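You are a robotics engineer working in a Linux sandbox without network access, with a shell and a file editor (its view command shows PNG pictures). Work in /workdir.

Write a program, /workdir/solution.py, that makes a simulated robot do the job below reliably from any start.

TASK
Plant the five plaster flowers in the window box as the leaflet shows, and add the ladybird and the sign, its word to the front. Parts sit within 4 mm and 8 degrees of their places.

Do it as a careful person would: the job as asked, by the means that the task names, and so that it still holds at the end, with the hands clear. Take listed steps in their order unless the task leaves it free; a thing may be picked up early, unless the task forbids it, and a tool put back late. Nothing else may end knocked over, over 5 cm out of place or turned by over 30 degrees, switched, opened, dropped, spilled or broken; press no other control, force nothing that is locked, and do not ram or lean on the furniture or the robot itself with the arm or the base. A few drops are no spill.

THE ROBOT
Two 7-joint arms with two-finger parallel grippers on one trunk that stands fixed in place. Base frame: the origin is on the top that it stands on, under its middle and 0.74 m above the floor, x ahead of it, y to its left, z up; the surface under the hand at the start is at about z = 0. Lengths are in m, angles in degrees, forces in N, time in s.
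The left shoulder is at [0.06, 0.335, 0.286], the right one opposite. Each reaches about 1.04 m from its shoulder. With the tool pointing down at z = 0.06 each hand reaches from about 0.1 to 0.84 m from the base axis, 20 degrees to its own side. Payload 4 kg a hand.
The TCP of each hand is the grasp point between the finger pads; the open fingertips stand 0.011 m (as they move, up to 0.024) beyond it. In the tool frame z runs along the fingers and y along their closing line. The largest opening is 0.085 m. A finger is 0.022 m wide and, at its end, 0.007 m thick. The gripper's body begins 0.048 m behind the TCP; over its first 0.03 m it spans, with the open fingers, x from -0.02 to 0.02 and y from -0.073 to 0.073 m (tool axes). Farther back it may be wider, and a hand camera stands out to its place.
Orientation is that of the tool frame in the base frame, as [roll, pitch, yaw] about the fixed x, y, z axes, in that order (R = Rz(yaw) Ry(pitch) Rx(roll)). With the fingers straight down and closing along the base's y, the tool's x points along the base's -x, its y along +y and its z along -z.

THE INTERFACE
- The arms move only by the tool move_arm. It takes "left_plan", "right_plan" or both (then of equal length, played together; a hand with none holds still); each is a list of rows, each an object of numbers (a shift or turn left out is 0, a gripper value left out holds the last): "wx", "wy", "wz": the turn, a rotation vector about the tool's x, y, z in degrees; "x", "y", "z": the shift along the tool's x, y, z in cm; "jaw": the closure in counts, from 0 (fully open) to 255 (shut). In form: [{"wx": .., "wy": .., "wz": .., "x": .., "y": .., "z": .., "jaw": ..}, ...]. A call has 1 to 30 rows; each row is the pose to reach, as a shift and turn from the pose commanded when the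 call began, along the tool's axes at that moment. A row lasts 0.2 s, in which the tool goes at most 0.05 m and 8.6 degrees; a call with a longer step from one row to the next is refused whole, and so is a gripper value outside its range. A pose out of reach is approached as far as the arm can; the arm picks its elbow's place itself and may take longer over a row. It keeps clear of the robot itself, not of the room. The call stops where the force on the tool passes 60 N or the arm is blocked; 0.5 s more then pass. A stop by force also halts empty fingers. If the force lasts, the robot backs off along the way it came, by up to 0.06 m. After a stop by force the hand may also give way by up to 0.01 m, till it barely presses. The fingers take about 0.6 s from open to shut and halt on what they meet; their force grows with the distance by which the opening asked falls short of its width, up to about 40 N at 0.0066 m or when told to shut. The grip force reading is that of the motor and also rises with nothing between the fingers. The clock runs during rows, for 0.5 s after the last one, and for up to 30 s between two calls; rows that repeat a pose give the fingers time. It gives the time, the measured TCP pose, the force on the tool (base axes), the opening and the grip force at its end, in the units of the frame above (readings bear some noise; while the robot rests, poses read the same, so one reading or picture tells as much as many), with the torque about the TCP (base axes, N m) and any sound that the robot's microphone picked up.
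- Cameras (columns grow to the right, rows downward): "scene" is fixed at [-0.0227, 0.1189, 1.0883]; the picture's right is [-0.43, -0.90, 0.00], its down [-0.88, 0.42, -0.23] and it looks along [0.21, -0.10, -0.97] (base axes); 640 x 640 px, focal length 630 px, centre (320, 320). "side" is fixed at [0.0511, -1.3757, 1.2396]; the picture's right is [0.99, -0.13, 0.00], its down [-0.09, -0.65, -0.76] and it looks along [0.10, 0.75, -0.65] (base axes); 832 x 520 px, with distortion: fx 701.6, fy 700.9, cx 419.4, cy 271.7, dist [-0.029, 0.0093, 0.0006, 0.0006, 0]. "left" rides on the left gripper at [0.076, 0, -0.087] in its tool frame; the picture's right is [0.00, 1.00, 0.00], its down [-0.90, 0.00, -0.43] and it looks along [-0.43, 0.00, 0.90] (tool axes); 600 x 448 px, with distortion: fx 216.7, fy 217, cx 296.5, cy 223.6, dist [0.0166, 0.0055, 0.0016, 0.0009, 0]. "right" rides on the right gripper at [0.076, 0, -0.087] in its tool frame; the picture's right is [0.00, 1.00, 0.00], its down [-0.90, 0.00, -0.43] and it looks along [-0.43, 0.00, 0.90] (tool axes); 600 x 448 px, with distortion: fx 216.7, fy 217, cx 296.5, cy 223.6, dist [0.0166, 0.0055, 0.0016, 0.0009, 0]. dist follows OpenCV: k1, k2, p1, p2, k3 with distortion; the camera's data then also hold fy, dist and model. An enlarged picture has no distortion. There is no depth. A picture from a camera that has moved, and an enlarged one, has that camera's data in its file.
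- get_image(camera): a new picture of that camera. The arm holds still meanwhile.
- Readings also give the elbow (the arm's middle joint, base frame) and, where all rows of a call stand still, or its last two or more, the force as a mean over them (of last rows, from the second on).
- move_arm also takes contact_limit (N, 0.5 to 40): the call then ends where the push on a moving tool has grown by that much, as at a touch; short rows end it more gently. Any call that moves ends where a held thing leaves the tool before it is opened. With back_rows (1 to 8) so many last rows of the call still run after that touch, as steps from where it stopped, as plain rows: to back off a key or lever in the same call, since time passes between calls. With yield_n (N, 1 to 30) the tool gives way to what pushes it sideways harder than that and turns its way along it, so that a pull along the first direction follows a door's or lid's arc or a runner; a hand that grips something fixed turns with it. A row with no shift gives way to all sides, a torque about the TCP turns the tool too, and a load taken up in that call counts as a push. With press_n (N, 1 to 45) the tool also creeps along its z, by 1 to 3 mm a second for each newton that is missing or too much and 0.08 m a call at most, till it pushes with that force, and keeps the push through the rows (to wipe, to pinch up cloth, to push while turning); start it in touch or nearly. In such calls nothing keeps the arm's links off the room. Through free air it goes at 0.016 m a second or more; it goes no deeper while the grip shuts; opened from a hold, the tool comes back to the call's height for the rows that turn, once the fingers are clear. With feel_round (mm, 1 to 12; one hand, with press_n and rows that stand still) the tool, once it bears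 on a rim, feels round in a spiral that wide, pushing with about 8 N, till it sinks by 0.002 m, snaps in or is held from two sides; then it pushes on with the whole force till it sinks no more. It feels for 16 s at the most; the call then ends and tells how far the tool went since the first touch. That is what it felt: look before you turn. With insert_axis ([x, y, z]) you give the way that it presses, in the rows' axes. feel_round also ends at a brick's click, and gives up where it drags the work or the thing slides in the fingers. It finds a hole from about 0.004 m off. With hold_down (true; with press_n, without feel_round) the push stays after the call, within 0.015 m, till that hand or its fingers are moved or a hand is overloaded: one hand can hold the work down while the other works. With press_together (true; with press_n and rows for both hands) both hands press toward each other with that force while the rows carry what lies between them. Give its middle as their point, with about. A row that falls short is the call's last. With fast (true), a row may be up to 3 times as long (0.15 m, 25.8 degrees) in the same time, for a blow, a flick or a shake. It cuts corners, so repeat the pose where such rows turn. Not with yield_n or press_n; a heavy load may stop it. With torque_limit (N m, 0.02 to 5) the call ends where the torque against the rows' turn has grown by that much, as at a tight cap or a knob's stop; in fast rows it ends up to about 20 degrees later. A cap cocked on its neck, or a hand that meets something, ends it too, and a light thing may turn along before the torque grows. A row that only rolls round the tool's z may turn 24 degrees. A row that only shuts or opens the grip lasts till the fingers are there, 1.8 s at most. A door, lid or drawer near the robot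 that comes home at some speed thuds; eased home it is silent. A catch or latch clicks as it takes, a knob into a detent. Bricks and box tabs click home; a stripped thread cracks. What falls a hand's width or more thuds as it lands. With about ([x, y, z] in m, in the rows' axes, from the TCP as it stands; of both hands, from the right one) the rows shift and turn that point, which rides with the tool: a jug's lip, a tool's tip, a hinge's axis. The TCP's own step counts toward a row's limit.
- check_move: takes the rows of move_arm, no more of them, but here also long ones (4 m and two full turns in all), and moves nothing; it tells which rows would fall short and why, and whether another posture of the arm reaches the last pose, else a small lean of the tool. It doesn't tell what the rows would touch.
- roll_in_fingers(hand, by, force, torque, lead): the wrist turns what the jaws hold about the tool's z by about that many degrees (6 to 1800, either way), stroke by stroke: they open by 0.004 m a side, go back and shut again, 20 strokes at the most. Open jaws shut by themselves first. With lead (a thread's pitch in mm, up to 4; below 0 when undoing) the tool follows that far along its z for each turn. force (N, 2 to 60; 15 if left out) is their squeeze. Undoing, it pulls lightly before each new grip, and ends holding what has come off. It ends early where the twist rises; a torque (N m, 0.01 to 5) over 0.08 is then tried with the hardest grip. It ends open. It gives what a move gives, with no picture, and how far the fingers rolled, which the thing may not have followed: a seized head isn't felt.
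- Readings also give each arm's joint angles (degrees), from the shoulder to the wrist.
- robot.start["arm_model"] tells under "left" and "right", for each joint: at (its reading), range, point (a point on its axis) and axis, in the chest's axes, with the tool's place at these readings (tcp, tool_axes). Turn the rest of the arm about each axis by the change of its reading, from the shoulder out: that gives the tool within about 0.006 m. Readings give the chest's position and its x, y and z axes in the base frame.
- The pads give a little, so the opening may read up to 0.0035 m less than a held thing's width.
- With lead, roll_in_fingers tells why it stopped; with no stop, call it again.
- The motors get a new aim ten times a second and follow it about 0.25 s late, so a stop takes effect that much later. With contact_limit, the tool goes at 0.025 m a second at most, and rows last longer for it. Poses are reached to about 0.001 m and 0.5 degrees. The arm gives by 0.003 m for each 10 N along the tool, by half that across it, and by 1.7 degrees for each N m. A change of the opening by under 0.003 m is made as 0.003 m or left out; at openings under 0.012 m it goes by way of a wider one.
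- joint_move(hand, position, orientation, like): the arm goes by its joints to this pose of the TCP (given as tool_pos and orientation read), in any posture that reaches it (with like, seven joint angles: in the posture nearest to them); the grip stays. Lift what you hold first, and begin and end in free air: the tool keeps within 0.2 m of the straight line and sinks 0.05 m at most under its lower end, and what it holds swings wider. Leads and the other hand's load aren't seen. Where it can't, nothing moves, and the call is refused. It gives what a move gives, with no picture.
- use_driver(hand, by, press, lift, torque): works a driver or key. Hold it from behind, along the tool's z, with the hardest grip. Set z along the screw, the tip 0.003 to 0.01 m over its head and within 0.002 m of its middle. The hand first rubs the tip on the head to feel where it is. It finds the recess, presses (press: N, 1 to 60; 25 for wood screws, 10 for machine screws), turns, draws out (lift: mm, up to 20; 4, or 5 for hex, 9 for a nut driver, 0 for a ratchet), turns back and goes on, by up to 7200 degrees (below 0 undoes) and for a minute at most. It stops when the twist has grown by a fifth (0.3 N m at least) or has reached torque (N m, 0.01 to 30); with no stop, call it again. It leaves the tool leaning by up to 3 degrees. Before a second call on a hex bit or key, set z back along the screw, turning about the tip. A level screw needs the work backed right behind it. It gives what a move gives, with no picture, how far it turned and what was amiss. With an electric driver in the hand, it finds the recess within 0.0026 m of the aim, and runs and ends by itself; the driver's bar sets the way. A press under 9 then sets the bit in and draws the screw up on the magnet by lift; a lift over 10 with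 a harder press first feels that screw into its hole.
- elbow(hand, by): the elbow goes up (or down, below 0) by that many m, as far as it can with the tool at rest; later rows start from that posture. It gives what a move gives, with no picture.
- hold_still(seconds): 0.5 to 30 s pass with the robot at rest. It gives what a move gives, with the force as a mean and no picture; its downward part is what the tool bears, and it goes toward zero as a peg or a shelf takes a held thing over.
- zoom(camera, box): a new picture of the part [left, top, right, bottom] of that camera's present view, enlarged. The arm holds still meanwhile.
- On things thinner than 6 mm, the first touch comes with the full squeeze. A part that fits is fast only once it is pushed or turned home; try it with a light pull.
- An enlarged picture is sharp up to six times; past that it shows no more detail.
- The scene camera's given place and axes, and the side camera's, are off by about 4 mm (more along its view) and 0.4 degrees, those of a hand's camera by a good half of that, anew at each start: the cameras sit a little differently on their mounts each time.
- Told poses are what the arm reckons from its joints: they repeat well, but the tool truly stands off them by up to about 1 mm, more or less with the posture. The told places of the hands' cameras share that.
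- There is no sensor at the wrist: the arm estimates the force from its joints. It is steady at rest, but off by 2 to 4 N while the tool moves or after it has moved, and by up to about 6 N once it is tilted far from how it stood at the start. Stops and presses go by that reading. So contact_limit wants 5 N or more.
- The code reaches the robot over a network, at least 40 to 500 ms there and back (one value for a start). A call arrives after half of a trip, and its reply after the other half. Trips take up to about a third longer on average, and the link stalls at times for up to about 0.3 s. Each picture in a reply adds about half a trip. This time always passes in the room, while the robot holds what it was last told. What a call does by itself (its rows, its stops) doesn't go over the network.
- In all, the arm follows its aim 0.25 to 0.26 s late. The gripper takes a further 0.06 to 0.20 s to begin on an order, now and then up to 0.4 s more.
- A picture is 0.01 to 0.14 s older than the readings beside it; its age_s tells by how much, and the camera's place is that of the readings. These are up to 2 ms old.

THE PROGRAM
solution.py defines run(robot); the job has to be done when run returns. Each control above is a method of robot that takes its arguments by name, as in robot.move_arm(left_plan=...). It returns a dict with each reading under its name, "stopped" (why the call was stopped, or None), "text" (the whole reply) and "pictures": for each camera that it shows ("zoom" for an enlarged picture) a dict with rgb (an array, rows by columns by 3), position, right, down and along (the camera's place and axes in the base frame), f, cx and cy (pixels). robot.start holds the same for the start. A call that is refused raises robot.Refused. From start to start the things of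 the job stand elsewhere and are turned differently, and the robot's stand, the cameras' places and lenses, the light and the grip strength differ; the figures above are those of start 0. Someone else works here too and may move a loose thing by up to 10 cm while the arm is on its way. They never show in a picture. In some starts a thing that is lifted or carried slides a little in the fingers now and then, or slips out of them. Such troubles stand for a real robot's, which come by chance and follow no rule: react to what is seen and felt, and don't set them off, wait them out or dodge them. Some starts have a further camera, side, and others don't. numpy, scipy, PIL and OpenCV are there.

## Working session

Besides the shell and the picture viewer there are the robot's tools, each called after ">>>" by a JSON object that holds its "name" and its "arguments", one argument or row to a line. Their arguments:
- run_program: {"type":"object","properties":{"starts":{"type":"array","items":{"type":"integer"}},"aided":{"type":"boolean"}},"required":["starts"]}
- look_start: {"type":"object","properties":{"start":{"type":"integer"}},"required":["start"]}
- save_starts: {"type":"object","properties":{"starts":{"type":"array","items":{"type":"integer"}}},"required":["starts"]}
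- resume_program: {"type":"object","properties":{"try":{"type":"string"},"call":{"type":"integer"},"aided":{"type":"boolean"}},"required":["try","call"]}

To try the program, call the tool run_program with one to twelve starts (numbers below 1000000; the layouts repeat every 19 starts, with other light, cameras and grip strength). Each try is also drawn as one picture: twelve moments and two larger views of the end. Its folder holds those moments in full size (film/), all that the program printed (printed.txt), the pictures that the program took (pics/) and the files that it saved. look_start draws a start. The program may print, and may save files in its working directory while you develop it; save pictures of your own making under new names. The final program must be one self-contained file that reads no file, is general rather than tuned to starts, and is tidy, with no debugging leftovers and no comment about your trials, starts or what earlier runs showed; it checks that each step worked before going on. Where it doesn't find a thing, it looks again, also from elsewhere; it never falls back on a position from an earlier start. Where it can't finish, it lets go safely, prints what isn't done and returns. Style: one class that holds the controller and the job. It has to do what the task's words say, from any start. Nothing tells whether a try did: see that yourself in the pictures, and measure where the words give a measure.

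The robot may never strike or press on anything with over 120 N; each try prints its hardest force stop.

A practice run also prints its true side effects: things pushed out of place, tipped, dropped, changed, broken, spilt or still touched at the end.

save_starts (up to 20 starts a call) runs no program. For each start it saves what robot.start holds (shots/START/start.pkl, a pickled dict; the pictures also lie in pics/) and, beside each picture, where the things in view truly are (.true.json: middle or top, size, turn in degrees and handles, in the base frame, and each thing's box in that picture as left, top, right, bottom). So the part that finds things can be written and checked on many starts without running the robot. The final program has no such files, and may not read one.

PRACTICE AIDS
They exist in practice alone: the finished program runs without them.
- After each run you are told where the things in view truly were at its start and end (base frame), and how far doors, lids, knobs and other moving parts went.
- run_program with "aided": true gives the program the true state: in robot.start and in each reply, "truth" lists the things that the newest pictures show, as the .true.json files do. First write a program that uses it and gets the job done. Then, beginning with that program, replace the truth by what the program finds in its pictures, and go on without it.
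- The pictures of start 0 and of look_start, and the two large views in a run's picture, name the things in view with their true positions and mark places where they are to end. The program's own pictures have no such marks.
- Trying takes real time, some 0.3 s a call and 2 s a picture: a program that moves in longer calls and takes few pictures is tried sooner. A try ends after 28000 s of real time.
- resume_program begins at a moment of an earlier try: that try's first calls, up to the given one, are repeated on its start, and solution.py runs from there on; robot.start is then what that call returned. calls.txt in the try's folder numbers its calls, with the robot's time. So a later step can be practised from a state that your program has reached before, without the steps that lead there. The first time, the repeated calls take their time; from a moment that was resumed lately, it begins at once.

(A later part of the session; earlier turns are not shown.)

```bash
cd /workdir && sed -n 245,520p src/e_job.py
```

```text
        if route.crowding is None:
            (high, near, low), loaded = route.postures, route.grip.boxes
            bare, end = loaded[:len(HAND)], raised(route.low, early_release(route))
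            route.crowding = 100 * (end[2, 3] - route.low[2, 3])
            worst = 0
            for tool, boxes, posture in [(end, bare, low), (route.entry, bare, low), (halfway(end, route.entry), bare, low),
                                         (route.near, loaded, near), (halfway(route.entry, route.near), loaded, near),
                                         (halfway(route.near, route.high), loaded, near), (route.high, loaded, high)]:
                if worst < TOUCHING:
                    worst = max(worst, self.tightness(route.hand, tool, boxes, route.around, posture))
            route.crowding += worst if worst < TOUCHING else np.inf
        return route.crowding

    def cheapest(self, plans):
        """The least cost among plans, each an extra cost and some routes, and the first route of that plan."""
        least, best = np.inf, None
        for cost, routes in sorted(((extra + sum(route.cost for route in routes), routes) for extra, routes in plans),
                                   key=lambda plan: plan[0]):
            if cost >= least:
                break
            for route in routes:
                cost += self.crowding(route) if cost < least else 0
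            if cost < least:
                least, best = cost, routes[0]
        return least, best

    def goal(self, step):
        """Where a step's part belongs now."""
        return step.host.part.pose @ inv(step.host.place) @ step.place if step.host else self.planter.pose @ step.place

    def spares(self, step):
        """The parts that a step can use: the one that is at its place already, or else those that are not in the planter."""
        parts = [part for part in self.parts if part.kind is step.kind and part.pose is not None]
        return ([part for part in parts if part.on is self.planter and close(self.goal(step), part.pose, 0.02, 360)]
                or [part for part in parts if part.on is not self.planter])

    def picks(self, hand, choices, part, depth=0.005, host=None):
        """The routes by which a hand can pick up a part with one of the grips in choices."""
        found = self.routes(hand, choices, [part.pose] if lying(part.pose) else alike(part.kind, part.pose), depth, part, host)
        for route in found:
            route.part, route.cost = part, route.cost + route.grip.cost + 0.3 * (hand != self.hand)
        return [route for route in found if not early_release(route)]

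    def choose(self, step, parts):
        """The route to one of these parts, such that it can be planted for a step, or else put aside first; None if there is none."""
        choices, host, plans = grips(step.kind, parts[0].pose), step.host and step.host.part, []
        for hand in HANDS:
            ends = self.routes(hand, choices, alike(step.kind, self.goal(step)), step.depth, parts[0] if len(parts) == 1 else None, host)
            for part in parts:
                seat = (step.depth, host) if part.on is self.planter else (0.03,) if part.on else ()
                for pick in self.picks(hand, choices, part, *seat):
                    plans += [(0, [pick, end]) for end in ends if end.grip is pick.grip] + [(part.detour, [pick])]
        return self.cheapest(plans)[1]

    # ------------------------------------------------------------ looking

    def look(self, camera, points=None):
        """A new picture, enlarged round these points if there are any."""
        wide = self.views[camera]
        told = self.tools[camera] @ self.lenses[camera] if camera in HANDS else wide.told
        if points is None:
            picture = self.robot.get_image(camera=camera)['pictures'][camera]
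        else:
            spots = pixels(wide, carry(inv(told @ self.mounts[camera]), points))
            half = np.clip(np.ptp(spots, axis=0) / 2 + 4, wide.size / 14, wide.size / 2 - 1)
            middle = np.clip((spots.min(0) + spots.max(0)) / 2, half, wide.size - half)
            picture = self.robot.zoom(camera=camera, box=[int(edge) for edge in np.r_[middle - half, middle + half]])['pictures']['zoom']
        view = make_view(picture, self.gains[camera], told if camera in HANDS else told_frame(picture), self.mounts[camera])
        if camera in HANDS:
            view.tool, view.screens = self.tools[camera], hand_boxes(self.state[camera + '_width'])[:5]
            if self.held and camera == self.hand:
                view.screens = np.vstack([view.screens, self.grip.boxes[-1]])
        if points is None:
            self.views[camera] = view
        return view

    def tour(self):
        """Bring the cameras to ever new places, and name the one that is ready each time."""
        if not self.parked[self.hand]:
            yield from [self.hand, *self.fixed]
        for hand in (self.hand, other(self.hand)):
            self.park(hand)
        yield from self.fixed
        for hand, x, y, yaws in LOOKOUTS:
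            for yaw in yaws:
                if self.visit(hand, x, y, yaw):
                    yield hand

    def riders(self, thing):
        return [part for part in self.parts if part.on is thing]

    def shift(self, thing, pose):
        """Take the planter or the rack to be at a new pose, with all that is on it."""
        change, thing.pose = pose @ inv(thing.pose), pose
        for part in self.riders(thing):
            part.pose = change @ part.pose

    def assembly(self, thing):
        """The planter or the rack with all that is on it, and the colours to know it by."""
        pieces = [piece for part in sorted(self.riders(thing), key=lambda part: part.pose[2, 3] * (part.kind.fold < 24))
                  for piece in moved(part.kind.shown, inv(thing.pose) @ part.pose)]
        materials = [material for material, _ in [*thing.shape.pieces, *pieces]]
        return solid(*thing.shape.pieces, *pieces), [thing.colour] + [colour for colour in ('green', 'ring') if colour in materials][:1]

    def spot(self, thing, views):
        """Look for the planter or the rack all over these pictures. Tells whether it was found."""
        (shape, colours), least = self.assembly(thing), 0.7
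        best = None
        for view in views:
            for middle, _ in patches(view, thing.colour, thing.shape.skin[:, 2].max(), 0.006, 0.07):
                pose, cover, share = recognise(view, shape, colours, frame(*middle[:2]), range(0, 360, 8), 0.07)
                score = (cover + share / 2) * in_sight(view, shape, pose) ** 0.25
                if score > least:
                    least, best = score, pose
            if least > 0.95:
                break
        if best is not None:
            self.shift(thing, best)
        return best is not None

    def find(self, thing):
        if not any(self.spot(thing, [self.look(camera)]) for camera in self.tour()):
            raise RuntimeError(f'the {thing.name} is nowhere to be seen')

    def has_moved(self, thing):
        """Look for the planter or the rack anew, and tell whether it stands elsewhere now."""
        before = thing.pose
        self.find(thing)
        if close(before, thing.pose, 0.004, 2):
            self.shift(thing, before)
        return thing.pose is not before

    def planter_stands(self, hand):
        """Whether the planter is still where it was."""
        before = self.planter.pose
        pose, share = fit(self.look(hand), self.assembly(self.planter)[0], ['soil'], before, [0.003, 0.003, 0, 0, 0, 0.02], 3 * MM)
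        if share < 0.3 and self.spot(self.planter, (self.look(camera) for camera in self.fixed)):
            return close(before, self.planter.pose, 0.008, 3)
        return True

    def calibrate(self, hand):
        """Fit a hand camera's mount and the planter's pose to pictures of the rings from all round. Returns the pictures."""
        for _ in range(3):
            base, start = self.models[hand].point[0], self.planter.pose
            way = carry(start, [0, 0.022, 0])[:2] - base[:2]
            x, y = base[:2] + way * np.clip(norm(way), 0.28, 0.6) / norm(way)
            yaws = np.arctan2(way[1], way[0]) / DEG + np.array([-135, -45, 45, 135])
            yaws = yaws[::-1] if self.angles(hand)[6] * self.models[hand].axis[0, 2] > 0 else yaws
            views = [self.look(hand) for yaw in yaws if self.visit(hand, x, y, yaw)]
            if len(views) > 2:
                start = max((recognise(view, PLANTER, ['soil', 'ring'], start, [0], 0.02) for view in views), key=lambda found: found[2])[0]
                change, shares = refine(
                    [(view, PLANTER, 'ring') for view in views],
                    lambda values: [inv(view.told @ nudge(values[:6])) @ start @ nudge(values[6:]) for view in views],
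                    [0.004] * 3 + [0.005] * 3 + [0.005, 0.005, 0, 0.001, 0.001, 0.02], 6 * MM)
                if sorted(shares)[-3] > 0.35:
                    self.mounts[hand] = nudge(change[:6])
                    self.shift(self.planter, start @ nudge(change[6:] * [1, 1, 0, 0, 0, 1]))
                    for view in views:
                        view.pose = view.told @ self.mounts[hand]
                    return views
            self.find(self.planter)
        raise RuntimeError(f'the {hand} camera does not make out the planter')

    def missing(self, kind=None):
        return [part for part in self.parts if part.pose is None and kind in (None, part.kind)]

    def note_seat(self, part, thing, pose):
        """Remember a seat in the planter or the rack as one to look at if the part goes missing."""
        part.seats[thing.name] = thing, inv(thing.pose) @ pose

    def lose(self, part, fallen=False):
        """Count a part as missing."""
        if part.on:
            self.note_seat(part, part.on, part.pose)
        part.pose, part.on, part.fallen = None, None, part.fallen or fallen

    def back_in_seat(self, part, camera):
        """Look for a missing part in the seats where it has been, unless another has taken them."""
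        for thing, seat in part.seats.values():
            seat = thing.pose @ seat
            taken = any(each.kind is part.kind and close(seat, each.pose, 0.012, 360) for each in self.riders(thing))
            if not taken and in_sight(self.views[camera], part.kind.shown, seat) > 0.95:
                part.on, part.pose = thing, seat
                if self.measure(part, camera) and close(seat, part.pose, 0.012, 360):
                    return
                part.on = part.pose = None

    def floors(self, view, point):
        """The heights at which something may lie that is seen in the direction of a point: on the table, the planter or the rack."""
        heights, outside = [], np.inf
        for thing in (self.planter, self.rack):
            corner = thing.shape.skin.max(0)
            beyond = (abs(carry(inv(thing.pose), on_level(view, project(view, point), corner[2] + 0.01))) - corner)[:2].max()
            heights, outside = heights + [corner[2]] * int(beyond < 0.02), min(outside, beyond)
        return heights + [0] * int(outside > -0.02)

    def identify(self, parts, camera, point):
        """Take a closer look at a spot, and note it if one of these missing parts lies there. The longest stem is tried first."""
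        size = max(np.ptp(part.kind.shape.skin, axis=0).max() for part in parts)
        view = self.look(camera, point + max(0.045, 0.7 * size) * CORNERS * [1, 1, 0.3])
        for part in parts:
            kind = part.kind
            if part.fallen:
                pose, cover, share = recognise_fallen(view, kind, point, self.floors(view, point))
            else:
                pose, cover, share = recognise(view, kind.shape, [kind.colour], frame(*point[:2]), turns(kind), 0.015)
            if cover > (0.5 if kind is SIGN else 0.72) and share > 0.65 and in_sight(view, kind.shape, pose) > 0.8:
                part.pose = pose
                self.others = self.others[part.fallen | (norm(self.others[:, :2] - pose[:2, 3], axis=1) > 0.045)]
                return

    def accounted_for(self, view, point, colour, fallen):
        """Whether a patch at a point belongs to a known part, or to something that stood there before a part fell."""
        if fallen and (norm(self.others[:, :2] - point[:2], axis=1) < 0.006).any():
            return True
        return any(cdist([project(view, point)], project(view, carry(part.pose, part.kind.shape.skin))).min()
                   < (0.006 if part.on and fallen else 0.018) * view.focal / norm(point - view.pose[:3, 3])
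                   for part in self.parts if part.pose is not None and part.kind.colour == colour)

    def colours(self, part):
        return [part.kind.colour] + [part.kind.belly] * part.fallen

    def scan(self, camera, kind):
        """Look for the missing parts in their seats, and at every patch of their colour that isn't a known thing."""
        view = self.look(camera)
        for part in self.missing(kind):
            self.back_in_seat(part, camera)
        fallen = any(part.fallen for part in self.missing(kind))
        for colour in dict.fromkeys(colour for part in self.missing(kind) for colour in self.colours(part)):
            grounds = ['table', 'wood', 'soil'] if fallen and colour != 'black' else ['table']
            for middle, ground in sorted(patches(view, colour, 0.012, 2e-4, 35e-4, grounds), key=lambda patch: -patch[1]):
                wanted = {part.kind.name: part for part in self.missing() if colour in self.colours(part)}.values()
                if wanted and ground > 0.2 and not self.accounted_for(view, middle, colour, fallen):
                    self.identify(wanted, camera, middle)

    def search(self, kind=None):
        """Look for the missing parts, or those of one kind, from ever more places, till they are found."""
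        for camera in self.tour():
            self.scan(camera, kind)
            if not self.missing(kind):
                return

    def survey(self):
        """Calibrate the cameras, find all the things of the job, and map what else stands about."""
        for thing in (self.planter, self.rack):
            if not self.spot(thing, self.views.values()):
                self.find(thing)
        views = self.calibrate('left') + self.calibrate('right')
        self.park('right')
        for camera in self.fixed:
            view = self.look(camera)
            seen, _, share = recognise(view, PLANTER, ['soil', 'ring'], self.planter.pose, [0], 0.02)
            if share > 0.5:
                self.mounts[camera] = inv(view.told) @ self.planter.pose @ inv(seen) @ view.told
                view.pose = view.told @ self.mounts[camera]
            views.insert(0, view)
        self.spot(self.rack, views)
        self.map_others(views)
        self.search()
        self.map_others(views + [self.views[hand] for hand in HANDS])

    def map_others(self, views):
        known = [carry(part.pose, part.kind.shape.skin) for part in self.parts if part.pose is not None]
        known += [carry(thing.pose, thing.shape.skin * [share, share, 1])
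                  for thing in (self.planter, self.rack) for share in np.linspace(0, 1, 9)]
        known += [POST.skin * share for share in (0.4, 1, 1.4)]
        known += [carry(frame(*model.point[0]), POST.pieces[0][1][0] * share) for model in self.models.values() for share in (0.2, 0.7, 1.2)]
        self.others = other_things(views, np.vstack(known))

    def measure(self, part, camera):
        """Measure a part in an enlarged picture, and tell whether it is there."""
        kind, before = part.kind, part.pose
        view = self.look(camera, carry(before, kind.shape.middle + (np.ptp(kind.shape.skin, axis=0) / 2 + [0.02, 0.02, 0]) * CORNERS))
        if part.fallen and not part.on:
            middle = carry(before, kind.shape.middle)
```

```bash
cd /workdir && cat src/a_base.py src/b_shapes.py
```

```text
"""Plant the plaster window box: ladybird and sign, then stems, leaf pairs and flower heads.

The hand cameras are calibrated on the box's rings. Every part is found by its colour, located by
fitting a solid model to its outline, measured again in the fingers together with its seat, and
checked after it has been let go. Lengths are in metres, except in the models (millimetres).
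"""
from itertools import product
from types import SimpleNamespace

import cv2
import numpy as np
from scipy.interpolate import CubicSpline
from scipy.ndimage import binary_erosion, gaussian_filter1d
from scipy.spatial import ConvexHull, cKDTree
from scipy.spatial.distance import cdist
from scipy.spatial.transform import Rotation

MM = 1e-3
DEG = np.pi / 180
UP = np.array([0.0, 0.0, 1.0])
HANDS = ('left', 'right')
CRUISE = 0.185    # the height at which hand and load pass over everything that is planted
SPARE = 0.014     # how much wider than a part the jaws open
BITE = 0.005      # how much narrower they are told to close; told to shut, they could crush the plaster
ENTRY = 0.005     # how far above its seat's mouth a part is lined up
TOUCHING = 50     # the cost of a pose at which hand or arm would touch something
HINTS = [(0, 0), (0, 0), (1.2, 0), (-1.2, 0), (0, 1), (0, -1)]    # where to aim after so many misses, in mm along the tool's x and y
# Where a hand can look from: a spot and the headings of its camera's side.
LOOKOUTS = [('right', 0.3, -0.05, (0, -90, 180, 90)), ('right', 0.42, -0.3, (45, 135, -90)), ('left', 0.3, 0.1, (0, 90, 180, -90)),
            ('left', 0.36, 0.3, (0, -45, 180)), ('right', 0.12, -0.07, (45, 135)), ('left', 0.12, 0.07, (-45, -135)),
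            ('right', 0.25, -0.52, (0, -90)), ('left', 0.28, 0.5, (0, 45))]
inv, norm = np.linalg.inv, np.linalg.norm


# ---------------------------------------------------------------- frames

def frame(x=0.0, y=0.0, z=0.0, yaw=0.0, pitch=0.0, roll=0.0):
    pose = np.eye(4)
    pose[:3, :3] = Rotation.from_euler('xyz', [roll, pitch, yaw], degrees=True).as_matrix()
    pose[:3, 3] = x, y, z
    return pose


def nudge(change):
    """The frame for a shift and a rotation vector, six numbers in all."""
    pose = np.eye(4)
    pose[:3, :3] = cv2.Rodrigues(np.array(change[3:6], float))[0]
    pose[:3, 3] = change[:3]
    return pose


def gap(start, end):
    """The shift and rotation vector from one frame to another, in the axes of the first."""
    step = inv(start) @ end
    return np.r_[step[:3, 3], Rotation.from_matrix(step[:3, :3]).as_rotvec()]


def carry(pose, points):
    return np.asarray(points) @ pose[:3, :3].T + pose[:3, 3]


def raised(pose, height):
    return frame(z=height) @ pose


def heading(pose):
    return np.arctan2(pose[1, 0], pose[0, 0]) / DEG


def lying(pose):
    return pose[2, 2] < 0.9


def close(first, second, distance, angle):
    change = gap(first, second)
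    return norm(change[:3]) < distance and norm(change[3:]) < angle * DEG


def nearest(poses, to):
    """The pose that is turned least against another."""
    return max(poses, key=lambda pose: np.trace(pose[:3, :3].T @ to[:3, :3]))


def halfway(start, end):
    return start @ nudge(gap(start, end) / 2)


def line(start, end, step):
    """Poses along the straight way from one to another, without the first."""
    change = gap(start, end)
    count = int(max(norm(change[:3]) / step, norm(change[3:]) / (6 * DEG))) + 1
    return [start @ nudge(change * k / count) for k in range(1, count + 1)]


def wrap(angle, period=360):
    return (angle + period / 2) % period - period / 2


# ---------------------------------------------------------------- models

def circle(radius, x=0.0, y=0.0):
    turn = np.arange(24) * 15 * DEG
    return np.c_[x + radius * np.cos(turn), y + radius * np.sin(turn)]


def oblong(length, width, x=0.0, y=0.0):
    return np.array([[1, 1], [-1, 1], [-1, -1], [1, -1]]) * [length / 2, width / 2] + [x, y]


def all_round(values):
    """Values at equal angles, smoothly refined to one every six degrees."""
    values = list(values)
    return CubicSpline(np.linspace(0, 60, len(values) + 1), values + values[:1], bc_type='periodic')(np.arange(60))


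def rosette(radii, fold=1):
    """A smooth outline from radii at equal angles, repeated fold times round the origin."""
    turn = np.arange(60) * 6 * DEG
    return all_round(list(radii) * fold)[:, None] * np.c_[np.cos(turn), np.sin(turn)]


def loft(material, outline, *levels):
    """An outline drawn up through levels, each a height or a (height, scale)."""
    levels = [level if isinstance(level, tuple) else (level, 1) for level in levels]
    return material, MM * np.array([np.c_[outline * scale, np.full(len(outline), z)] for z, scale in levels])


def thicken(rings, axis):
    """Put points between those of a loft, so that none is over 5 mm from the next."""
    rings = np.moveaxis(rings, axis, 0)
    rings = np.concatenate([rings, rings[:1]]) if axis else rings
    rows = [np.linspace(a, b, int(norm(a - b, axis=1).max() / 0.005) + 1, endpoint=False) for a, b in zip(rings, rings[1:])]
    return np.moveaxis(np.concatenate(rows + [rings[-1:]]), 0, axis)


def solid(*pieces):
    """Lofts listed from the bottom up, with points all over their sides."""
    skin = np.vstack([thicken(thicken(rings, 0), 1).reshape(-1, 3) for _, rings in pieces])
    return SimpleNamespace(pieces=pieces, skin=skin, middle=(skin.min(0) + skin.max(0)) / 2)


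def moved(shape, pose):
    """The pieces of a solid, set at a pose."""
    return [(material, carry(pose, rings)) for material, rings in shape.pieces]


def kind(name, colour, fold, pivot, reach, *pieces, foot=(), tinges=(), belly=None):
    """A sort of part. It looks the same fold times in a turn, and is gripped at the height pivot with the
    fingertips reaching that much farther. Its foot is hidden while it stands in a socket. Seen from the hand
    that holds it, sheen and shade may give it the colour of the materials in tinges. belly is its colour upside down."""
    return SimpleNamespace(name=name, colour=colour, tinges=tinges, belly=belly or colour, fold=fold, pivot=pivot * MM,
                           reach=reach * MM, shape=solid(*foot, *pieces), shown=solid(*pieces))


def rests(kind):
    """The poses in which a part can come to rest: upright, or on a face of its hull that has its middle low above it."""
    planes, middle = ConvexHull(kind.shape.skin).equations, kind.shape.skin.mean(0)
    downs, heights = planes[:, :3], -planes @ np.r_[middle, 1]
    steady = ((middle + heights[:, None] * downs) @ downs.T + planes[:, 3]).max(1) < 1e-5
    found = [np.eye(4)]
    for k in np.argsort(heights):
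        if steady[k] and heights[k] < 0.035 and all(pose[2, :3] @ downs[k] > -0.93 for rest in found for pose in alike(kind, rest)):
            x, y, z = -downs[k]
            found.append(frame(z=-planes[k, 3], roll=np.arctan2(np.hypot(x, y), z) / DEG) @ frame(yaw=np.arctan2(x, y) / DEG))
    return found


def alike(kind, pose):
    """All poses in which a part looks as it does in this one."""
    return [pose @ frame(yaw=turn) for turn in np.arange(kind.fold) * 360 / kind.fold]


def turns(kind):
    """The turns at which to try the outline of an upright part."""
    return [0] if kind.fold == 24 else [-6, 0, 6] if kind is SIGN else np.arange(0, 360 / kind.fold, 10)


def head(name, colour, fold, radii, *levels):
    return kind(name, colour, fold, 16, 9, loft('green', circle(12.4), (0, .92), 1, 11),
                loft(colour, rosette(radii, fold), 11, *levels))


def stem(name, length):
    return kind(name, 'green', 24, length - 13, 15, loft('green', circle(5), 27, 42.3), loft('green', circle(8), 42.3, 52.3),
                loft('green', circle(5), 52.3, length - 2, (length, .66)),
                foot=[loft('green', circle(5), (0, .8), 1, 27)], tinges=['ring'])


DAISY = [21.0, 20.8, 20.2, 18.3, 16.0, 15.0, 16.0, 18.3, 20.2, 20.8]
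YELLOW = head('yellow daisy', 'yellow', 6, DAISY, 19, (21.7, .843))
PINK = head('pink daisy', 'pink', 6, DAISY, 19, (21.7, .843))
STAR = head('blue star', 'blue', 5, [15.0, 16.5, 19.2, 21.7, 19.2, 16.5, 15.0, 14.0, 13.5, 13.3, 13.5, 14.0], 20, (21.3, .927))
ROSE = head('red rose', 'red', 1,
            [18.1, 17.5, 17.2, 17.5, 18.3, 19.6, 21.0, 21.6, 21.6, 20.8, 19.3, 16.6, 15.2, 17.1, 19.6,
             20.7, 21.4, 21.3, 20.5, 19.4, 18.3, 17.6, 17.2, 17.4, 18.1, 19.5, 21.3, 21.7, 20.6, 19.3], 19.5, (20.5, .97))
BUD_TOP = all_round([23.9, 21.7, 22.8, 22.3, 21.4, 23.4, 21.7, 21.1, 22.2, 23.3])
BUD = head('purple bud', 'purple', 1,
           [17.9, 18.0, 18.4, 19.1, 20.2, 21.4, 22.0, 20.8, 19.4, 18.5, 18.1, 18.1, 18.6, 19.5, 20.6,
            21.7, 22.0, 21.2, 19.3, 17.1, 15.1, 14.6, 15.6, 19.8, 23.9, 22.1, 20.1, 19.4, 19.0, 18.1], BUD_TOP - 1, (BUD_TOP, .97))
SHORT, MEDIUM, LONG = stem('short stem', 88), stem('medium stem', 114), stem('long stem', 140)
BLADE = np.array([[8, 5], [11, 6.9], [15, 8], [19, 7.8], [23, 6.2], [26, 3.5], [28.2, 0]])
BLADE = np.vstack([BLADE, BLADE[-2::-1] * [1, -1]])
LEAF = kind('leaf pair', 'green', 2, 8.5, 5.5, loft('green', circle(10.5), (0, .9), 1, 12.4, (13, .95)),
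            loft('green', BLADE, 6.7, 11.1), loft('green', -BLADE, 6.7, 11.1))
SHELL = rosette([15.4, 15.7, 16.4, 16.9, 17.5, 17.0, 17.0, 18.1, 17.1, 16.2, 15.3, 15.2, 15.5, 16.0, 16.5, 16.9, 16.3, 15.7, 15.4, 15.2])
DOTS = [(2.3, -6.2, 5.3), (2.6, -6.8, -3.8), (2.6, 0.5, -8.3), (2.1, 5.6, 6.7), (2.1, 6.0, -1.2)]
LADYBIRD = kind('ladybird', 'red', 1, 10, 6, loft('black', SHELL, 0, 7), loft('red', SHELL, 7, 13, (15.3, .955), (18.5, .7)),
                *[loft('black', circle(*dot), 19.3) for dot in DOTS], foot=[loft('hole', circle(5.7), 0)], belly='black')
SIGN = kind('sign', 'white', 1, 28, 10,
            loft('white', oblong(63.6, 10), (11, (.843, .9)), (12.5, (.953, 1)), 16, 36, (39.5, (.953, 1)), (41, (.843, .9))),
            foot=[loft('white', oblong(49.6, 10), (0, (.98, .9)), 0.5, 11)], tinges=['steel'])

ROW = [-120, -60, 0, 60, 120]
PLANTER = solid(loft('clay', oblong(299, 110.6), 0, 40.5), loft('soil', oblong(289, 100.6), 40),
                loft('clay', oblong(53.3, 13.5, -60, -36), 40),
                *[loft('ring', circle(11.15, x, 22), 40) for x in ROW], *[loft('hole', circle(6.6, x, 22), 40) for x in ROW])
PEG = solid(loft('white', circle(5), 0, 5, (6, .8)))
RACK = solid(loft('wood', oblong(140, 200), 0, 35))
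POST = solid(loft('steel', circle(50), 0, 50), loft('steel', circle(32), 50, 80), loft('steel', oblong(180, 70, -20), 80, 100))

# What stands in the rack, and where.
BAYS = [(kind, frame(x * MM, y * MM, z * MM)) for kind, x, y, z in [
    (LONG, -35, 72, 8), (MEDIUM, -35, 22, 8), (MEDIUM, 35, 72, 8), (SHORT, 35, 22, 8), (SHORT, 0, -23.3, 8), (SIGN, 0, -73.5, 24)]]


def leaflet():
    """The steps in their order: the part, its place in the planter, how deep it goes in or on, and what has to be there first."""
    def step(kind, x, y, z, depth, yaw=0, *needs):
        return SimpleNamespace(kind=kind, place=frame(x * MM, y * MM, z * MM, yaw), depth=depth * MM,
                               needs=needs, host=needs[0] if needs else None, part=None, misses=0, hope=0)

    lengths = [88, 114, 140, 114, 88]
    stems = [step(kind, x, 22, 16, 24) for kind, x in zip([SHORT, MEDIUM, LONG, MEDIUM, SHORT], ROW)]
    leaves = [step(LEAF, ROW[k], 22, 68.3, lengths[k] - 52.3, 35, stems[k]) for k in range(5)]
    heads = [step(kind, ROW[k], 22, lengths[k] + 5, 11, 0, stems[k], leaves[k]) for k, kind in enumerate([YELLOW, BUD, ROSE, STAR, PINK])]
    return [step(LADYBIRD, 87.8, -29.6, 40, 6, -4.4), step(SIGN, -60, -36, 29, 11),
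            *[each[k] for each in (stems, leaves) for k in (2, 1, 3, 0, 4)], *[heads[k] for k in (0, 4, 1, 3, 2)]]
```

```bash
cd /workdir && cat src/c_vision.py
```

```text
# ---------------------------------------------------------------- pictures

# Each material is a stretch in the plane (share of red, share of blue), from light to shade.
COLOURS = {
    'table': (.305, .345, .270, .375), 'white': (.322, .342, .345, .315),
    'soil': (.362, .300, .390, .272), 'wood': (.395, .255, .440, .210),
    'clay': (.450, .240, .540, .165), 'red': (.550, .220, .730, .110),
    'yellow': (.430, .160, .520, .070), 'ring': (.335, .272, .340, .240),
    'green': (.268, .268, .280, .190), 'pink': (.385, .338, .430, .312),
    'purple': (.335, .410, .300, .480), 'blue': (.210, .460, .130, .550),
    'steel': (.318, .352, .290, .392)}
TABLE_TINT = np.exp([-0.27, 0.0, 0.01])


def colour_tables():
    """For each material, how surely each of 256 x 256 chromaticities belongs to it."""
    grid = (np.indices((256, 256)).reshape(2, -1).T + 0.5) / 256
    far = {}
    for name, ends in COLOURS.items():
        start, way = np.array(ends[:2]), np.subtract(ends[2:], ends[:2])
        far[name] = norm(grid - start - np.clip((grid - start) @ way / (way @ way), 0, 1)[:, None] * way, axis=1)
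    return {name: np.float32(0.5 + 0.5 * np.tanh((np.min([far[o] for o in far if o != name], 0) - far[name]) / 0.016))
            for name in far}


MEMBERSHIP = colour_tables()


def white_balance(rgb):
    """Channel gains that give the table top its usual tint."""
    hue, saturation, value = cv2.split(cv2.cvtColor(rgb, cv2.COLOR_RGB2HSV))
    table = (hue > 75) & (hue < 105) & (saturation > 30) & (value > 60)
    if table.mean() < 0.03:
        return np.ones(3)
    tint = np.median(rgb[table], axis=0)
    return TABLE_TINT * tint[1] / tint


def told_frame(picture):
    told = frame(*picture['position'])
    told[:3, :3] = Rotation.from_matrix(np.array([picture['right'], picture['down'], picture['along']]).T).as_matrix()
    return told


def make_view(picture, gains, told, mount):
    """A picture as a pinhole view. mount is the camera's true frame in its told frame."""
    rgb = np.ascontiguousarray(picture['rgb'], np.uint8)
    focal, centre = picture['f'], np.array([picture['cx'], picture['cy']]) - 0.5
    if picture.get('dist') is not None:
        lens = np.array([[focal, 0, centre[0]], [0, picture.get('fy', focal), centre[1]], [0, 0, 1]])
        pinhole = np.array([[focal, 0, centre[0]], [0, focal, centre[1]], [0, 0, 1]])
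        rgb = cv2.undistort(rgb, lens, np.array(picture['dist'], float), None, pinhole)
    light = cv2.GaussianBlur(np.float32(rgb * gains), (0, 0), 0.7) + 4
    share = np.uint16(255.99 * light / light.sum(2, keepdims=True))
    return SimpleNamespace(rgb=rgb, code=share[..., 0] * 256 + share[..., 2], focal=focal, centre=centre,
                           size=np.array(rgb.shape[1::-1]), told=told, pose=told @ mount, sure={},
                           tool=np.eye(4), screens=np.zeros((0, 6)))


def likeness(view, colour):
    """How surely each pixel shows that material, from 0 to 1."""
    if colour == 'black' and colour not in view.sure:
        grey = np.minimum(sum(MEMBERSHIP[material] for material in ('white', 'steel', 'soil', 'pink')), 1)[view.code]
        dark = np.clip((np.float32(100) - view.rgb[..., 1]) / 20, 0, 1)
        view.sure[colour] = cv2.morphologyEx(grey * dark, cv2.MORPH_OPEN, np.ones((3, 3)))
    if colour not in view.sure:
        view.sure[colour] = MEMBERSHIP[colour][view.code]
        if colour in ('white', 'table'):
            view.sure[colour] *= np.clip((view.rgb[..., 1] - np.float32(40)) / 20, 0, 1)
    return view.sure[colour]


def pixels(view, local):
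    """Where points given in the camera's own frame fall in the picture."""
    return local[..., :2] / np.maximum(local[..., 2:], 1e-3) * view.focal + view.centre


def project(view, points):
    return pixels(view, carry(inv(view.pose), points))


def sight(view, spots):
    """The directions, in the camera's frame, in which these pixels look."""
    flat = (np.asarray(spots, float) - view.centre) / view.focal
    return np.concatenate([flat, np.ones(flat.shape[:-1] + (1,))], -1)


def on_level(view, spots, height):
    ways = sight(view, spots) @ view.pose[:3, :3].T
    return view.pose[:3, 3] + ways * (height - view.pose[2, 3]) / ways[..., 2:]


def sample(image, spots, outside=0.0):
    spots = np.float32(spots)
    return cv2.remap(image, spots[..., 0], spots[..., 1], cv2.INTER_LINEAR, borderValue=outside)


def draw(view, shape, local, colour, corner, size, scale):
    """The visible area of one material of a solid, in a window of the picture."""
    canvas = np.zeros((int(size[1] * scale), int(size[0] * scale)), np.uint8)
    from_above = inv(local)[2, 3] > shape.middle[2]
    for material, rings in shape.pieces if from_above else shape.pieces[::-1]:
        spots = np.int32(np.round(np.clip((pixels(view, carry(local, rings)) - corner) * scale, -2e4, 2e4) * 16))
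        after, value = np.roll(spots, 1, axis=1), int(material == colour)
        for ring in spots:
            cv2.fillPoly(canvas, [ring], value, shift=4)
        for side in np.stack([spots[:-1], after[:-1], after[1:], spots[1:]], 2).reshape(-1, 4, 2):
            cv2.fillConvexPoly(canvas, side, value, shift=4)
    return canvas


def window(view, shape, local, margin):
    """The corner and size of the part of the picture that holds a solid."""
    spots = pixels(view, carry(local, shape.skin))
    low = np.clip(np.floor(spots.min(0) - margin), 0, view.size - 2).astype(int)
    return low, np.clip(np.ceil(spots.max(0) + margin), low + 2, view.size).astype(int) - low


def screened(view, points):
    """Which points, given in the camera's frame, lie behind the fingers or their load."""
    eye, boxes = inv(view.tool) @ view.pose, np.vstack([view.screens, view.screens * [1, -1, 1, 1, 1, 1]])
    ways = (points @ eye[:3, :3].T)[:, None] + 1e-9
    sides = [(boxes[:, :3] + side * boxes[:, 3:] - eye[:3, 3]) / ways for side in (-1, 1)]
    return (np.minimum(*sides).max(2) < np.minimum(np.maximum(*sides).min(2), 1)).any(1)


def border(view, shape, local, colour):
    """Points on the predicted border of a material: pixels, outward normals, places on the solid."""
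    corner, size = window(view, shape, local, 4)
    scale = float(np.clip(500 / size.max(), 1, 5))
    canvas = draw(view, shape, local, colour, corner, size, scale)
    spots, normals = [np.zeros((0, 2))], [np.zeros((0, 2))]
    for line in cv2.findContours(canvas, cv2.RETR_LIST, cv2.CHAIN_APPROX_NONE)[0]:
        if len(line) > 20:
            line = line[:, 0].astype(float)
            way = gaussian_filter1d(line, 3, axis=0, order=1, mode='wrap')[::4]
            spots.append(gaussian_filter1d(line, 1.5, axis=0, mode='wrap')[::4] / scale + corner)
            normals.append(way[:, ::-1] * [-1, 1] / (norm(way, axis=1, keepdims=True) + 1e-9))
    spots, normals = np.vstack(spots), np.vstack(normals)
    inside = ((spots > 4) & (spots < view.size - 5)).all(1)
    spots, normals, skin = spots[inside], normals[inside], carry(local, shape.skin)
    points = sight(view, spots) * skin[cKDTree(pixels(view, skin)).query(spots)[1], 2:]
    shown = ~screened(view, points)
    return spots[shown], normals[shown], carry(inv(local), points[shown])


def find_edges(view, colour, spots, normals, reach):
    """How far along each normal the material really ends (pixels), and whether it ends there at all."""
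    steps = np.arange(-2 * int(reach) - 10, 2 * int(reach) + 11) / 2
    lines = spots[:, None] + normals[:, None] * steps[:, None]
    sure = sample(likeness(view, colour), lines)
    slope = norm(gaussian_filter1d(sample(np.float32(view.rgb), lines), 1.5, axis=1, order=1), axis=2)[:, 5:-5]
    drop, steps = np.clip(sure[:, :-10] - sure[:, 10:], 0, 1), steps[5:-5]
    best = (slope * drop * np.exp(-(steps / (reach + 2)) ** 2)).argmax(1)
    weight = (slope * drop) ** 2 * (abs(steps - steps[best, None]) <= 2) + 1e-12
    rows = np.arange(len(spots))
    return weight @ steps / weight.sum(1), (drop[rows, best] > 0.3) & (slope[rows, best] > 1)


def refine(sights, places, spread, reach):
    """Fit numbers to the edges in pictures.

    sights lists (view, solid, material); places(numbers) gives each solid's frame in its camera;
    spread tells how far each number may lie from zero, reach how far off the edges may be at first.
    Returns the numbers and, for each sight, the share of its border that was confirmed.
    A further number takes up how much thicker or thinner the light makes everything look.
    """
    spread = np.r_[spread, 0.15 * MM]
    scaled, noise = np.zeros(len(spread)), 0.25 * MM
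    for reach in np.geomspace(reach, 0.7 * MM, 5):
        marks = []
        for (view, shape, colour), local in zip(sights, places((scaled * spread)[:-1])):
            spots, normals, anchors = border(view, shape, local, colour)
            grain = carry(local, anchors)[:, 2] / view.focal
            shift, found = np.zeros(0), np.zeros(0, bool)
            if len(spots):
                shift, found = find_edges(view, colour, spots, normals, max(reach / np.median(grain), 1))
            marks.append((view, anchors[found], normals[found], (spots + normals * shift[:, None])[found],
                          grain[found], len(spots)))

        def misses(values):
            return [((pixels(view, carry(local, anchors)) - edges) * normals).sum(1) * grain + values[-1] * spread[-1]
                    for (view, anchors, normals, edges, grain, _), local in zip(marks, places((values * spread)[:-1]))]

        for _ in range(3):
            miss = np.concatenate(misses(scaled))
            slopes = np.array([np.concatenate(misses(scaled + step)) - miss for step in np.eye(len(spread)) * 1e-3]) / 1e-3
            weight = 1 / (1 + (miss / max(reach / 3, noise)) ** 2) ** 2 / noise ** 2
            weight *= min(1, 30 * len(sights) / max(len(miss), 1))
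            scaled -= np.linalg.solve((slopes * weight) @ slopes.T + np.eye(len(spread)), (slopes * weight) @ miss + scaled)
    confirmed = [np.sum(abs(miss) < np.maximum(0.6 * MM, mark[4])) / max(mark[5], 1)
                 for miss, mark in zip(misses(scaled), marks)]
    return (scaled * spread)[:-1], confirmed


def fit(view, shape, colours, pose, spread, reach, about=None):
    """A solid's pose from its edges, and the confirmed share of them. spread is in the axes of about."""
    about = pose if about is None else about
    seen, rest = inv(view.pose) @ about, inv(about) @ pose
    change, shares = refine([(view, shape, colour) for colour in colours],
                            lambda values: [seen @ nudge(values) @ rest] * len(colours), spread, reach)
    return about @ nudge(change) @ rest, max(shares)


def in_sight(view, shape, pose):
    """The share of a solid that lies within the picture."""
    spots = project(view, carry(pose, shape.skin))
    return ((spots > 2) & (spots < view.size - 3)).all(1).mean()


def overlap(view, shape, colours, pose, reach):
    """Slide a solid's outline over a picture by up to reach: how well it covers its colours at best, and its pose there."""
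    local, middle = inv(view.pose) @ pose, carry(pose, shape.middle)
    distance = carry(local, shape.middle)[2]
    if distance < 0.03 or in_sight(view, shape, pose) < 0.3:
        return 0.0, pose
    size = window(view, shape, local, 2)[1]
    scale = min(2, 90 / size.max())
    halo, slack = int(0.2 * size.min() * scale) + 2, int(reach * view.focal / distance * scale)
    corner, size = window(view, shape, local, 2)
    corner, size, score = corner - halo / scale, size + 2 * halo / scale, 0
    for colour in colours:
        outline = draw(view, shape, local, colour, corner, size, scale)
        around = cv2.dilate(outline, cv2.getStructuringElement(cv2.MORPH_ELLIPSE, (2 * halo + 1,) * 2)) - outline
        area = cv2.warpAffine(likeness(view, colour), np.c_[np.eye(2) * scale, slack - corner * scale],
                              (outline.shape[1] + 2 * slack, outline.shape[0] + 2 * slack))
        inside, outside = (cv2.matchTemplate(area, np.float32(mask), cv2.TM_CCORR) for mask in (outline, around))
        score = score + inside / (outline.sum() + outside + 1) / len(colours)
    _, best, _, spot = cv2.minMaxLoc(score)
    there = on_level(view, project(view, middle) + (np.array(spot) - slack) / scale, middle[2])
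    return best, frame(*(there - middle)) @ pose


def recognise(view, shape, colours, pose, turns, reach):
    """Find a thing near a pose, turned by about one of turns: its pose, its overlap and the confirmed share of its edges."""
    def best_first(tries):
        return [pose for _, pose in sorted(tries, key=lambda found: -found[0])]

    span = np.ptp(shape.skin, axis=0).max()
    start = frame(*carry(pose, shape.middle))
    tries = best_first(overlap(view, shape, colours, start @ frame(yaw=turn) @ inv(start) @ pose, reach) for turn in turns)
    results = []
    for pose in tries[:4]:
        pose = overlap(view, shape, colours, pose, span / 8)[1]
        pose, share = fit(view, shape, colours, pose, [.005, .005, 0, 0, 0, .15], 2 * MM + span / 50, frame(*carry(pose, shape.middle)))
        results.append((pose, overlap(view, shape, colours, pose, 0)[0], share))
    return max(results, key=lambda result: result[1] + result[2] / 2)


def recognise_fallen(view, kind, point, floors, before=None):
    """Like recognise, for a part that is seen near a point and lies or leans anyhow at one of the heights in floors.

    In doubt it is taken to lie as before.
    """
    def merit(found):
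        pose, cover, share = found
        return cover + share / 2 + 0.06 * (before is not None and close(before, nearest(alike(kind, pose), before), 0.015, 10))

    def colours(pose):
        return [kind.belly if pose[2, 2] < -0.5 else kind.colour]

    def leaning(pose):
        for reach in (8 * MM, 3 * MM):
            pose, share = fit(view, kind.shape, colours(pose), pose, [0.008] * 3 + [0.3] * 3, reach, frame(*carry(pose, kind.shape.middle)))
        return pose, overlap(view, kind.shape, colours(pose), pose, 0)[0] - 0.1, share

    results = []
    for rest in [raised(rest, floor) for rest in rests(kind) for floor in floors]:
        middle = carry(rest, kind.shape.middle)
        start = frame(*on_level(view, project(view, point), middle[2]) - middle) @ rest
        results.append(recognise(view, kind.shape, colours(rest), start,
                                 range(0, 360, 10) if lying(rest) or kind is SIGN else turns(kind), 0.02))
    starts = [pose for pose, _, _ in sorted(results, key=merit)[-4:]] + [before] * (before is not None)
    return max(results + [leaning(pose) for pose in starts], key=merit)


def in_fingers(view, kind, pose):
    """The pose of a held part that was last at this one, and the confirmed share of its edges.

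    The simplest account that fits is taken: it has only twisted a little, it has slid along the fingers, or it has also swung.
    """
    looks = np.minimum(sum(likeness(view, colour) for colour in (kind.colour, *kind.tinges)), 1)
    view = SimpleNamespace(**{**vars(view), 'screens': view.screens[:-1], 'sure': {kind.colour: looks}})
    pads = view.tool @ frame(z=carry(inv(view.tool) @ pose, [0, 0, kind.pivot])[2])

    def fitted(start, along, swing, about=pads):
        spread = [0.001 + swing / 25, 0.001, along, 0.006, 0.006 + swing, 0.06]
        return fit(view, kind.shape, [kind.colour], start, spread, 2.5 * MM, about)

    twists = {twist: fitted(pose @ frame(yaw=twist), 0.0003, 0, pose @ frame(z=kind.pivot)) for twist in (0, -8, 8)}
    best, share = twists[max(twists, key=lambda twist: twists[twist][1] - abs(twist) / 200)]
    pose = pose @ frame(yaw=heading(inv(pose) @ best) * (share > 0.6))
    slides = {slide: fitted(frame(*pads[:3, 2] * slide) @ pose, 0.004, 0) for slide in (0, -0.005, 0.005, 0.01)}
    slid = slides[max(slides, key=lambda slide: slides[slide][1] - 10 * abs(slide))]
    if slid[1] > share - 0.03 and not close(best, slid[0], 0.002, 90):
        best, share = slid
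    if share < 0.55:
        swings = np.arange(-8, 9) * (2.5 if kind.fold == 24 else 5)
        tries = [overlap(view, kind.shape, [kind.colour], pads @ frame(pitch=swing) @ inv(pads) @ pose, 0.012) for swing in swings]
        swung = max((fitted(start, 0.004, 0.1) for _, start in sorted(tries, key=lambda found: -found[0])[:3]), key=lambda found: found[1])
        if swung[1] > share + 0.15:
            best, share = swung
    return best, share


def patches(view, colour, height, least, most, grounds=('table',)):
    """Patches of a colour whose area at that height lies within bounds: the middle of each, and how much ground surrounds it."""
    count, labels, boxes, middles = cv2.connectedComponentsWithStats(np.uint8(likeness(view, colour) > 0.5))
    found = []
    for k in np.flatnonzero(boxes[1:, 4] > 20) + 1:
        middle, right, below = on_level(view, middles[k] + [[0, 0], [1, 0], [0, 1]], height)
        area = boxes[k, 4] * norm(np.cross(right - middle, below - middle))
        if least < area < most and carry(inv(view.pose), middle)[2] > 0 and norm(middle[:2] - [0.25, 0]) < 0.75:
            inner = cv2.dilate(np.uint8(labels == k), np.ones((7, 7)))
            around = cv2.dilate(inner, np.ones((7, 7))) > inner
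            found.append((middle, sum(likeness(view, ground)[around].mean() for ground in grounds)))
    return found


def lettering(view, pose):
    """The share of letters on that face of the sign which is turned to the camera, and whether it is taken for the front."""
    front = carry(inv(pose), view.pose[:3, 3])[1] < 0
    x, z = np.meshgrid(np.arange(-22, 22, 0.3), np.arange(20, 34, 0.3))
    face = sample(np.float32(view.rgb[..., 1]), project(view, carry(pose, MM * np.stack([x, 0 * x + (-5 if front else 5), z], -1))))
    face = cv2.GaussianBlur(face, (0, 0), 1)
    return (face < 0.88 * cv2.morphologyEx(face, cv2.MORPH_CLOSE, np.ones((1, 13)))).mean(), front


def faces_away(view, pose):
    """Whether the sign's word is on the other face than this pose has it."""
    letters, front = lettering(view, pose)
    return (letters > 0.08) != front


GRID = np.stack(np.meshgrid(np.arange(-0.12, 0.84, 0.008), np.arange(-0.72, 0.76, 0.008),
                            np.arange(0, 0.27, 0.015), indexing='ij'), -1)


def seen_through(views):
    """Which points of GRID are known to be empty, because a camera sees the table through them."""
    empty = np.zeros(GRID.shape[:3], bool)
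    for view in views:
        table = cv2.medianBlur(np.float32(likeness(view, 'table') > 0.7), 5)
        spots = np.clip(project(view, GRID), -9, 9999).reshape(len(GRID), -1, 2)
        empty |= sample(table, spots).reshape(empty.shape) > 0.9
    return empty


def table_ends(views):
    """The x and the y at which the table top ends, at the walls behind and on the left."""
    top = cv2.morphologyEx(np.uint8(seen_through(views)[..., 0]), cv2.MORPH_OPEN, np.ones((5, 5)))
    return GRID[top.sum(1) > 25][-1, 0, 0, 0], GRID[0, top.sum(0) > 25][-1, 0, 1]


def other_things(views, known):
    """Points on whatever else may stand on the table. It is taken to be low in front and to lean back, like the leaflet."""
    filled = ~seen_through(views)
    ground = filled[..., 0] & (cKDTree(known[:, :2]).query(GRID[:, :, 0, :2])[0] > 0.016)
    ground = cv2.morphologyEx(np.uint8(ground), cv2.MORPH_OPEN, np.ones((3, 3))) > 0
    x = GRID[:, :, 0, 0]
    behind = x - np.maximum.accumulate(np.where(ground, x[0], x))
    filled &= ground[..., None] & (GRID[..., 2] < 0.05 + 2.5 * behind[..., None])
    return GRID[filled & ~binary_erosion(filled, border_value=1)]
```

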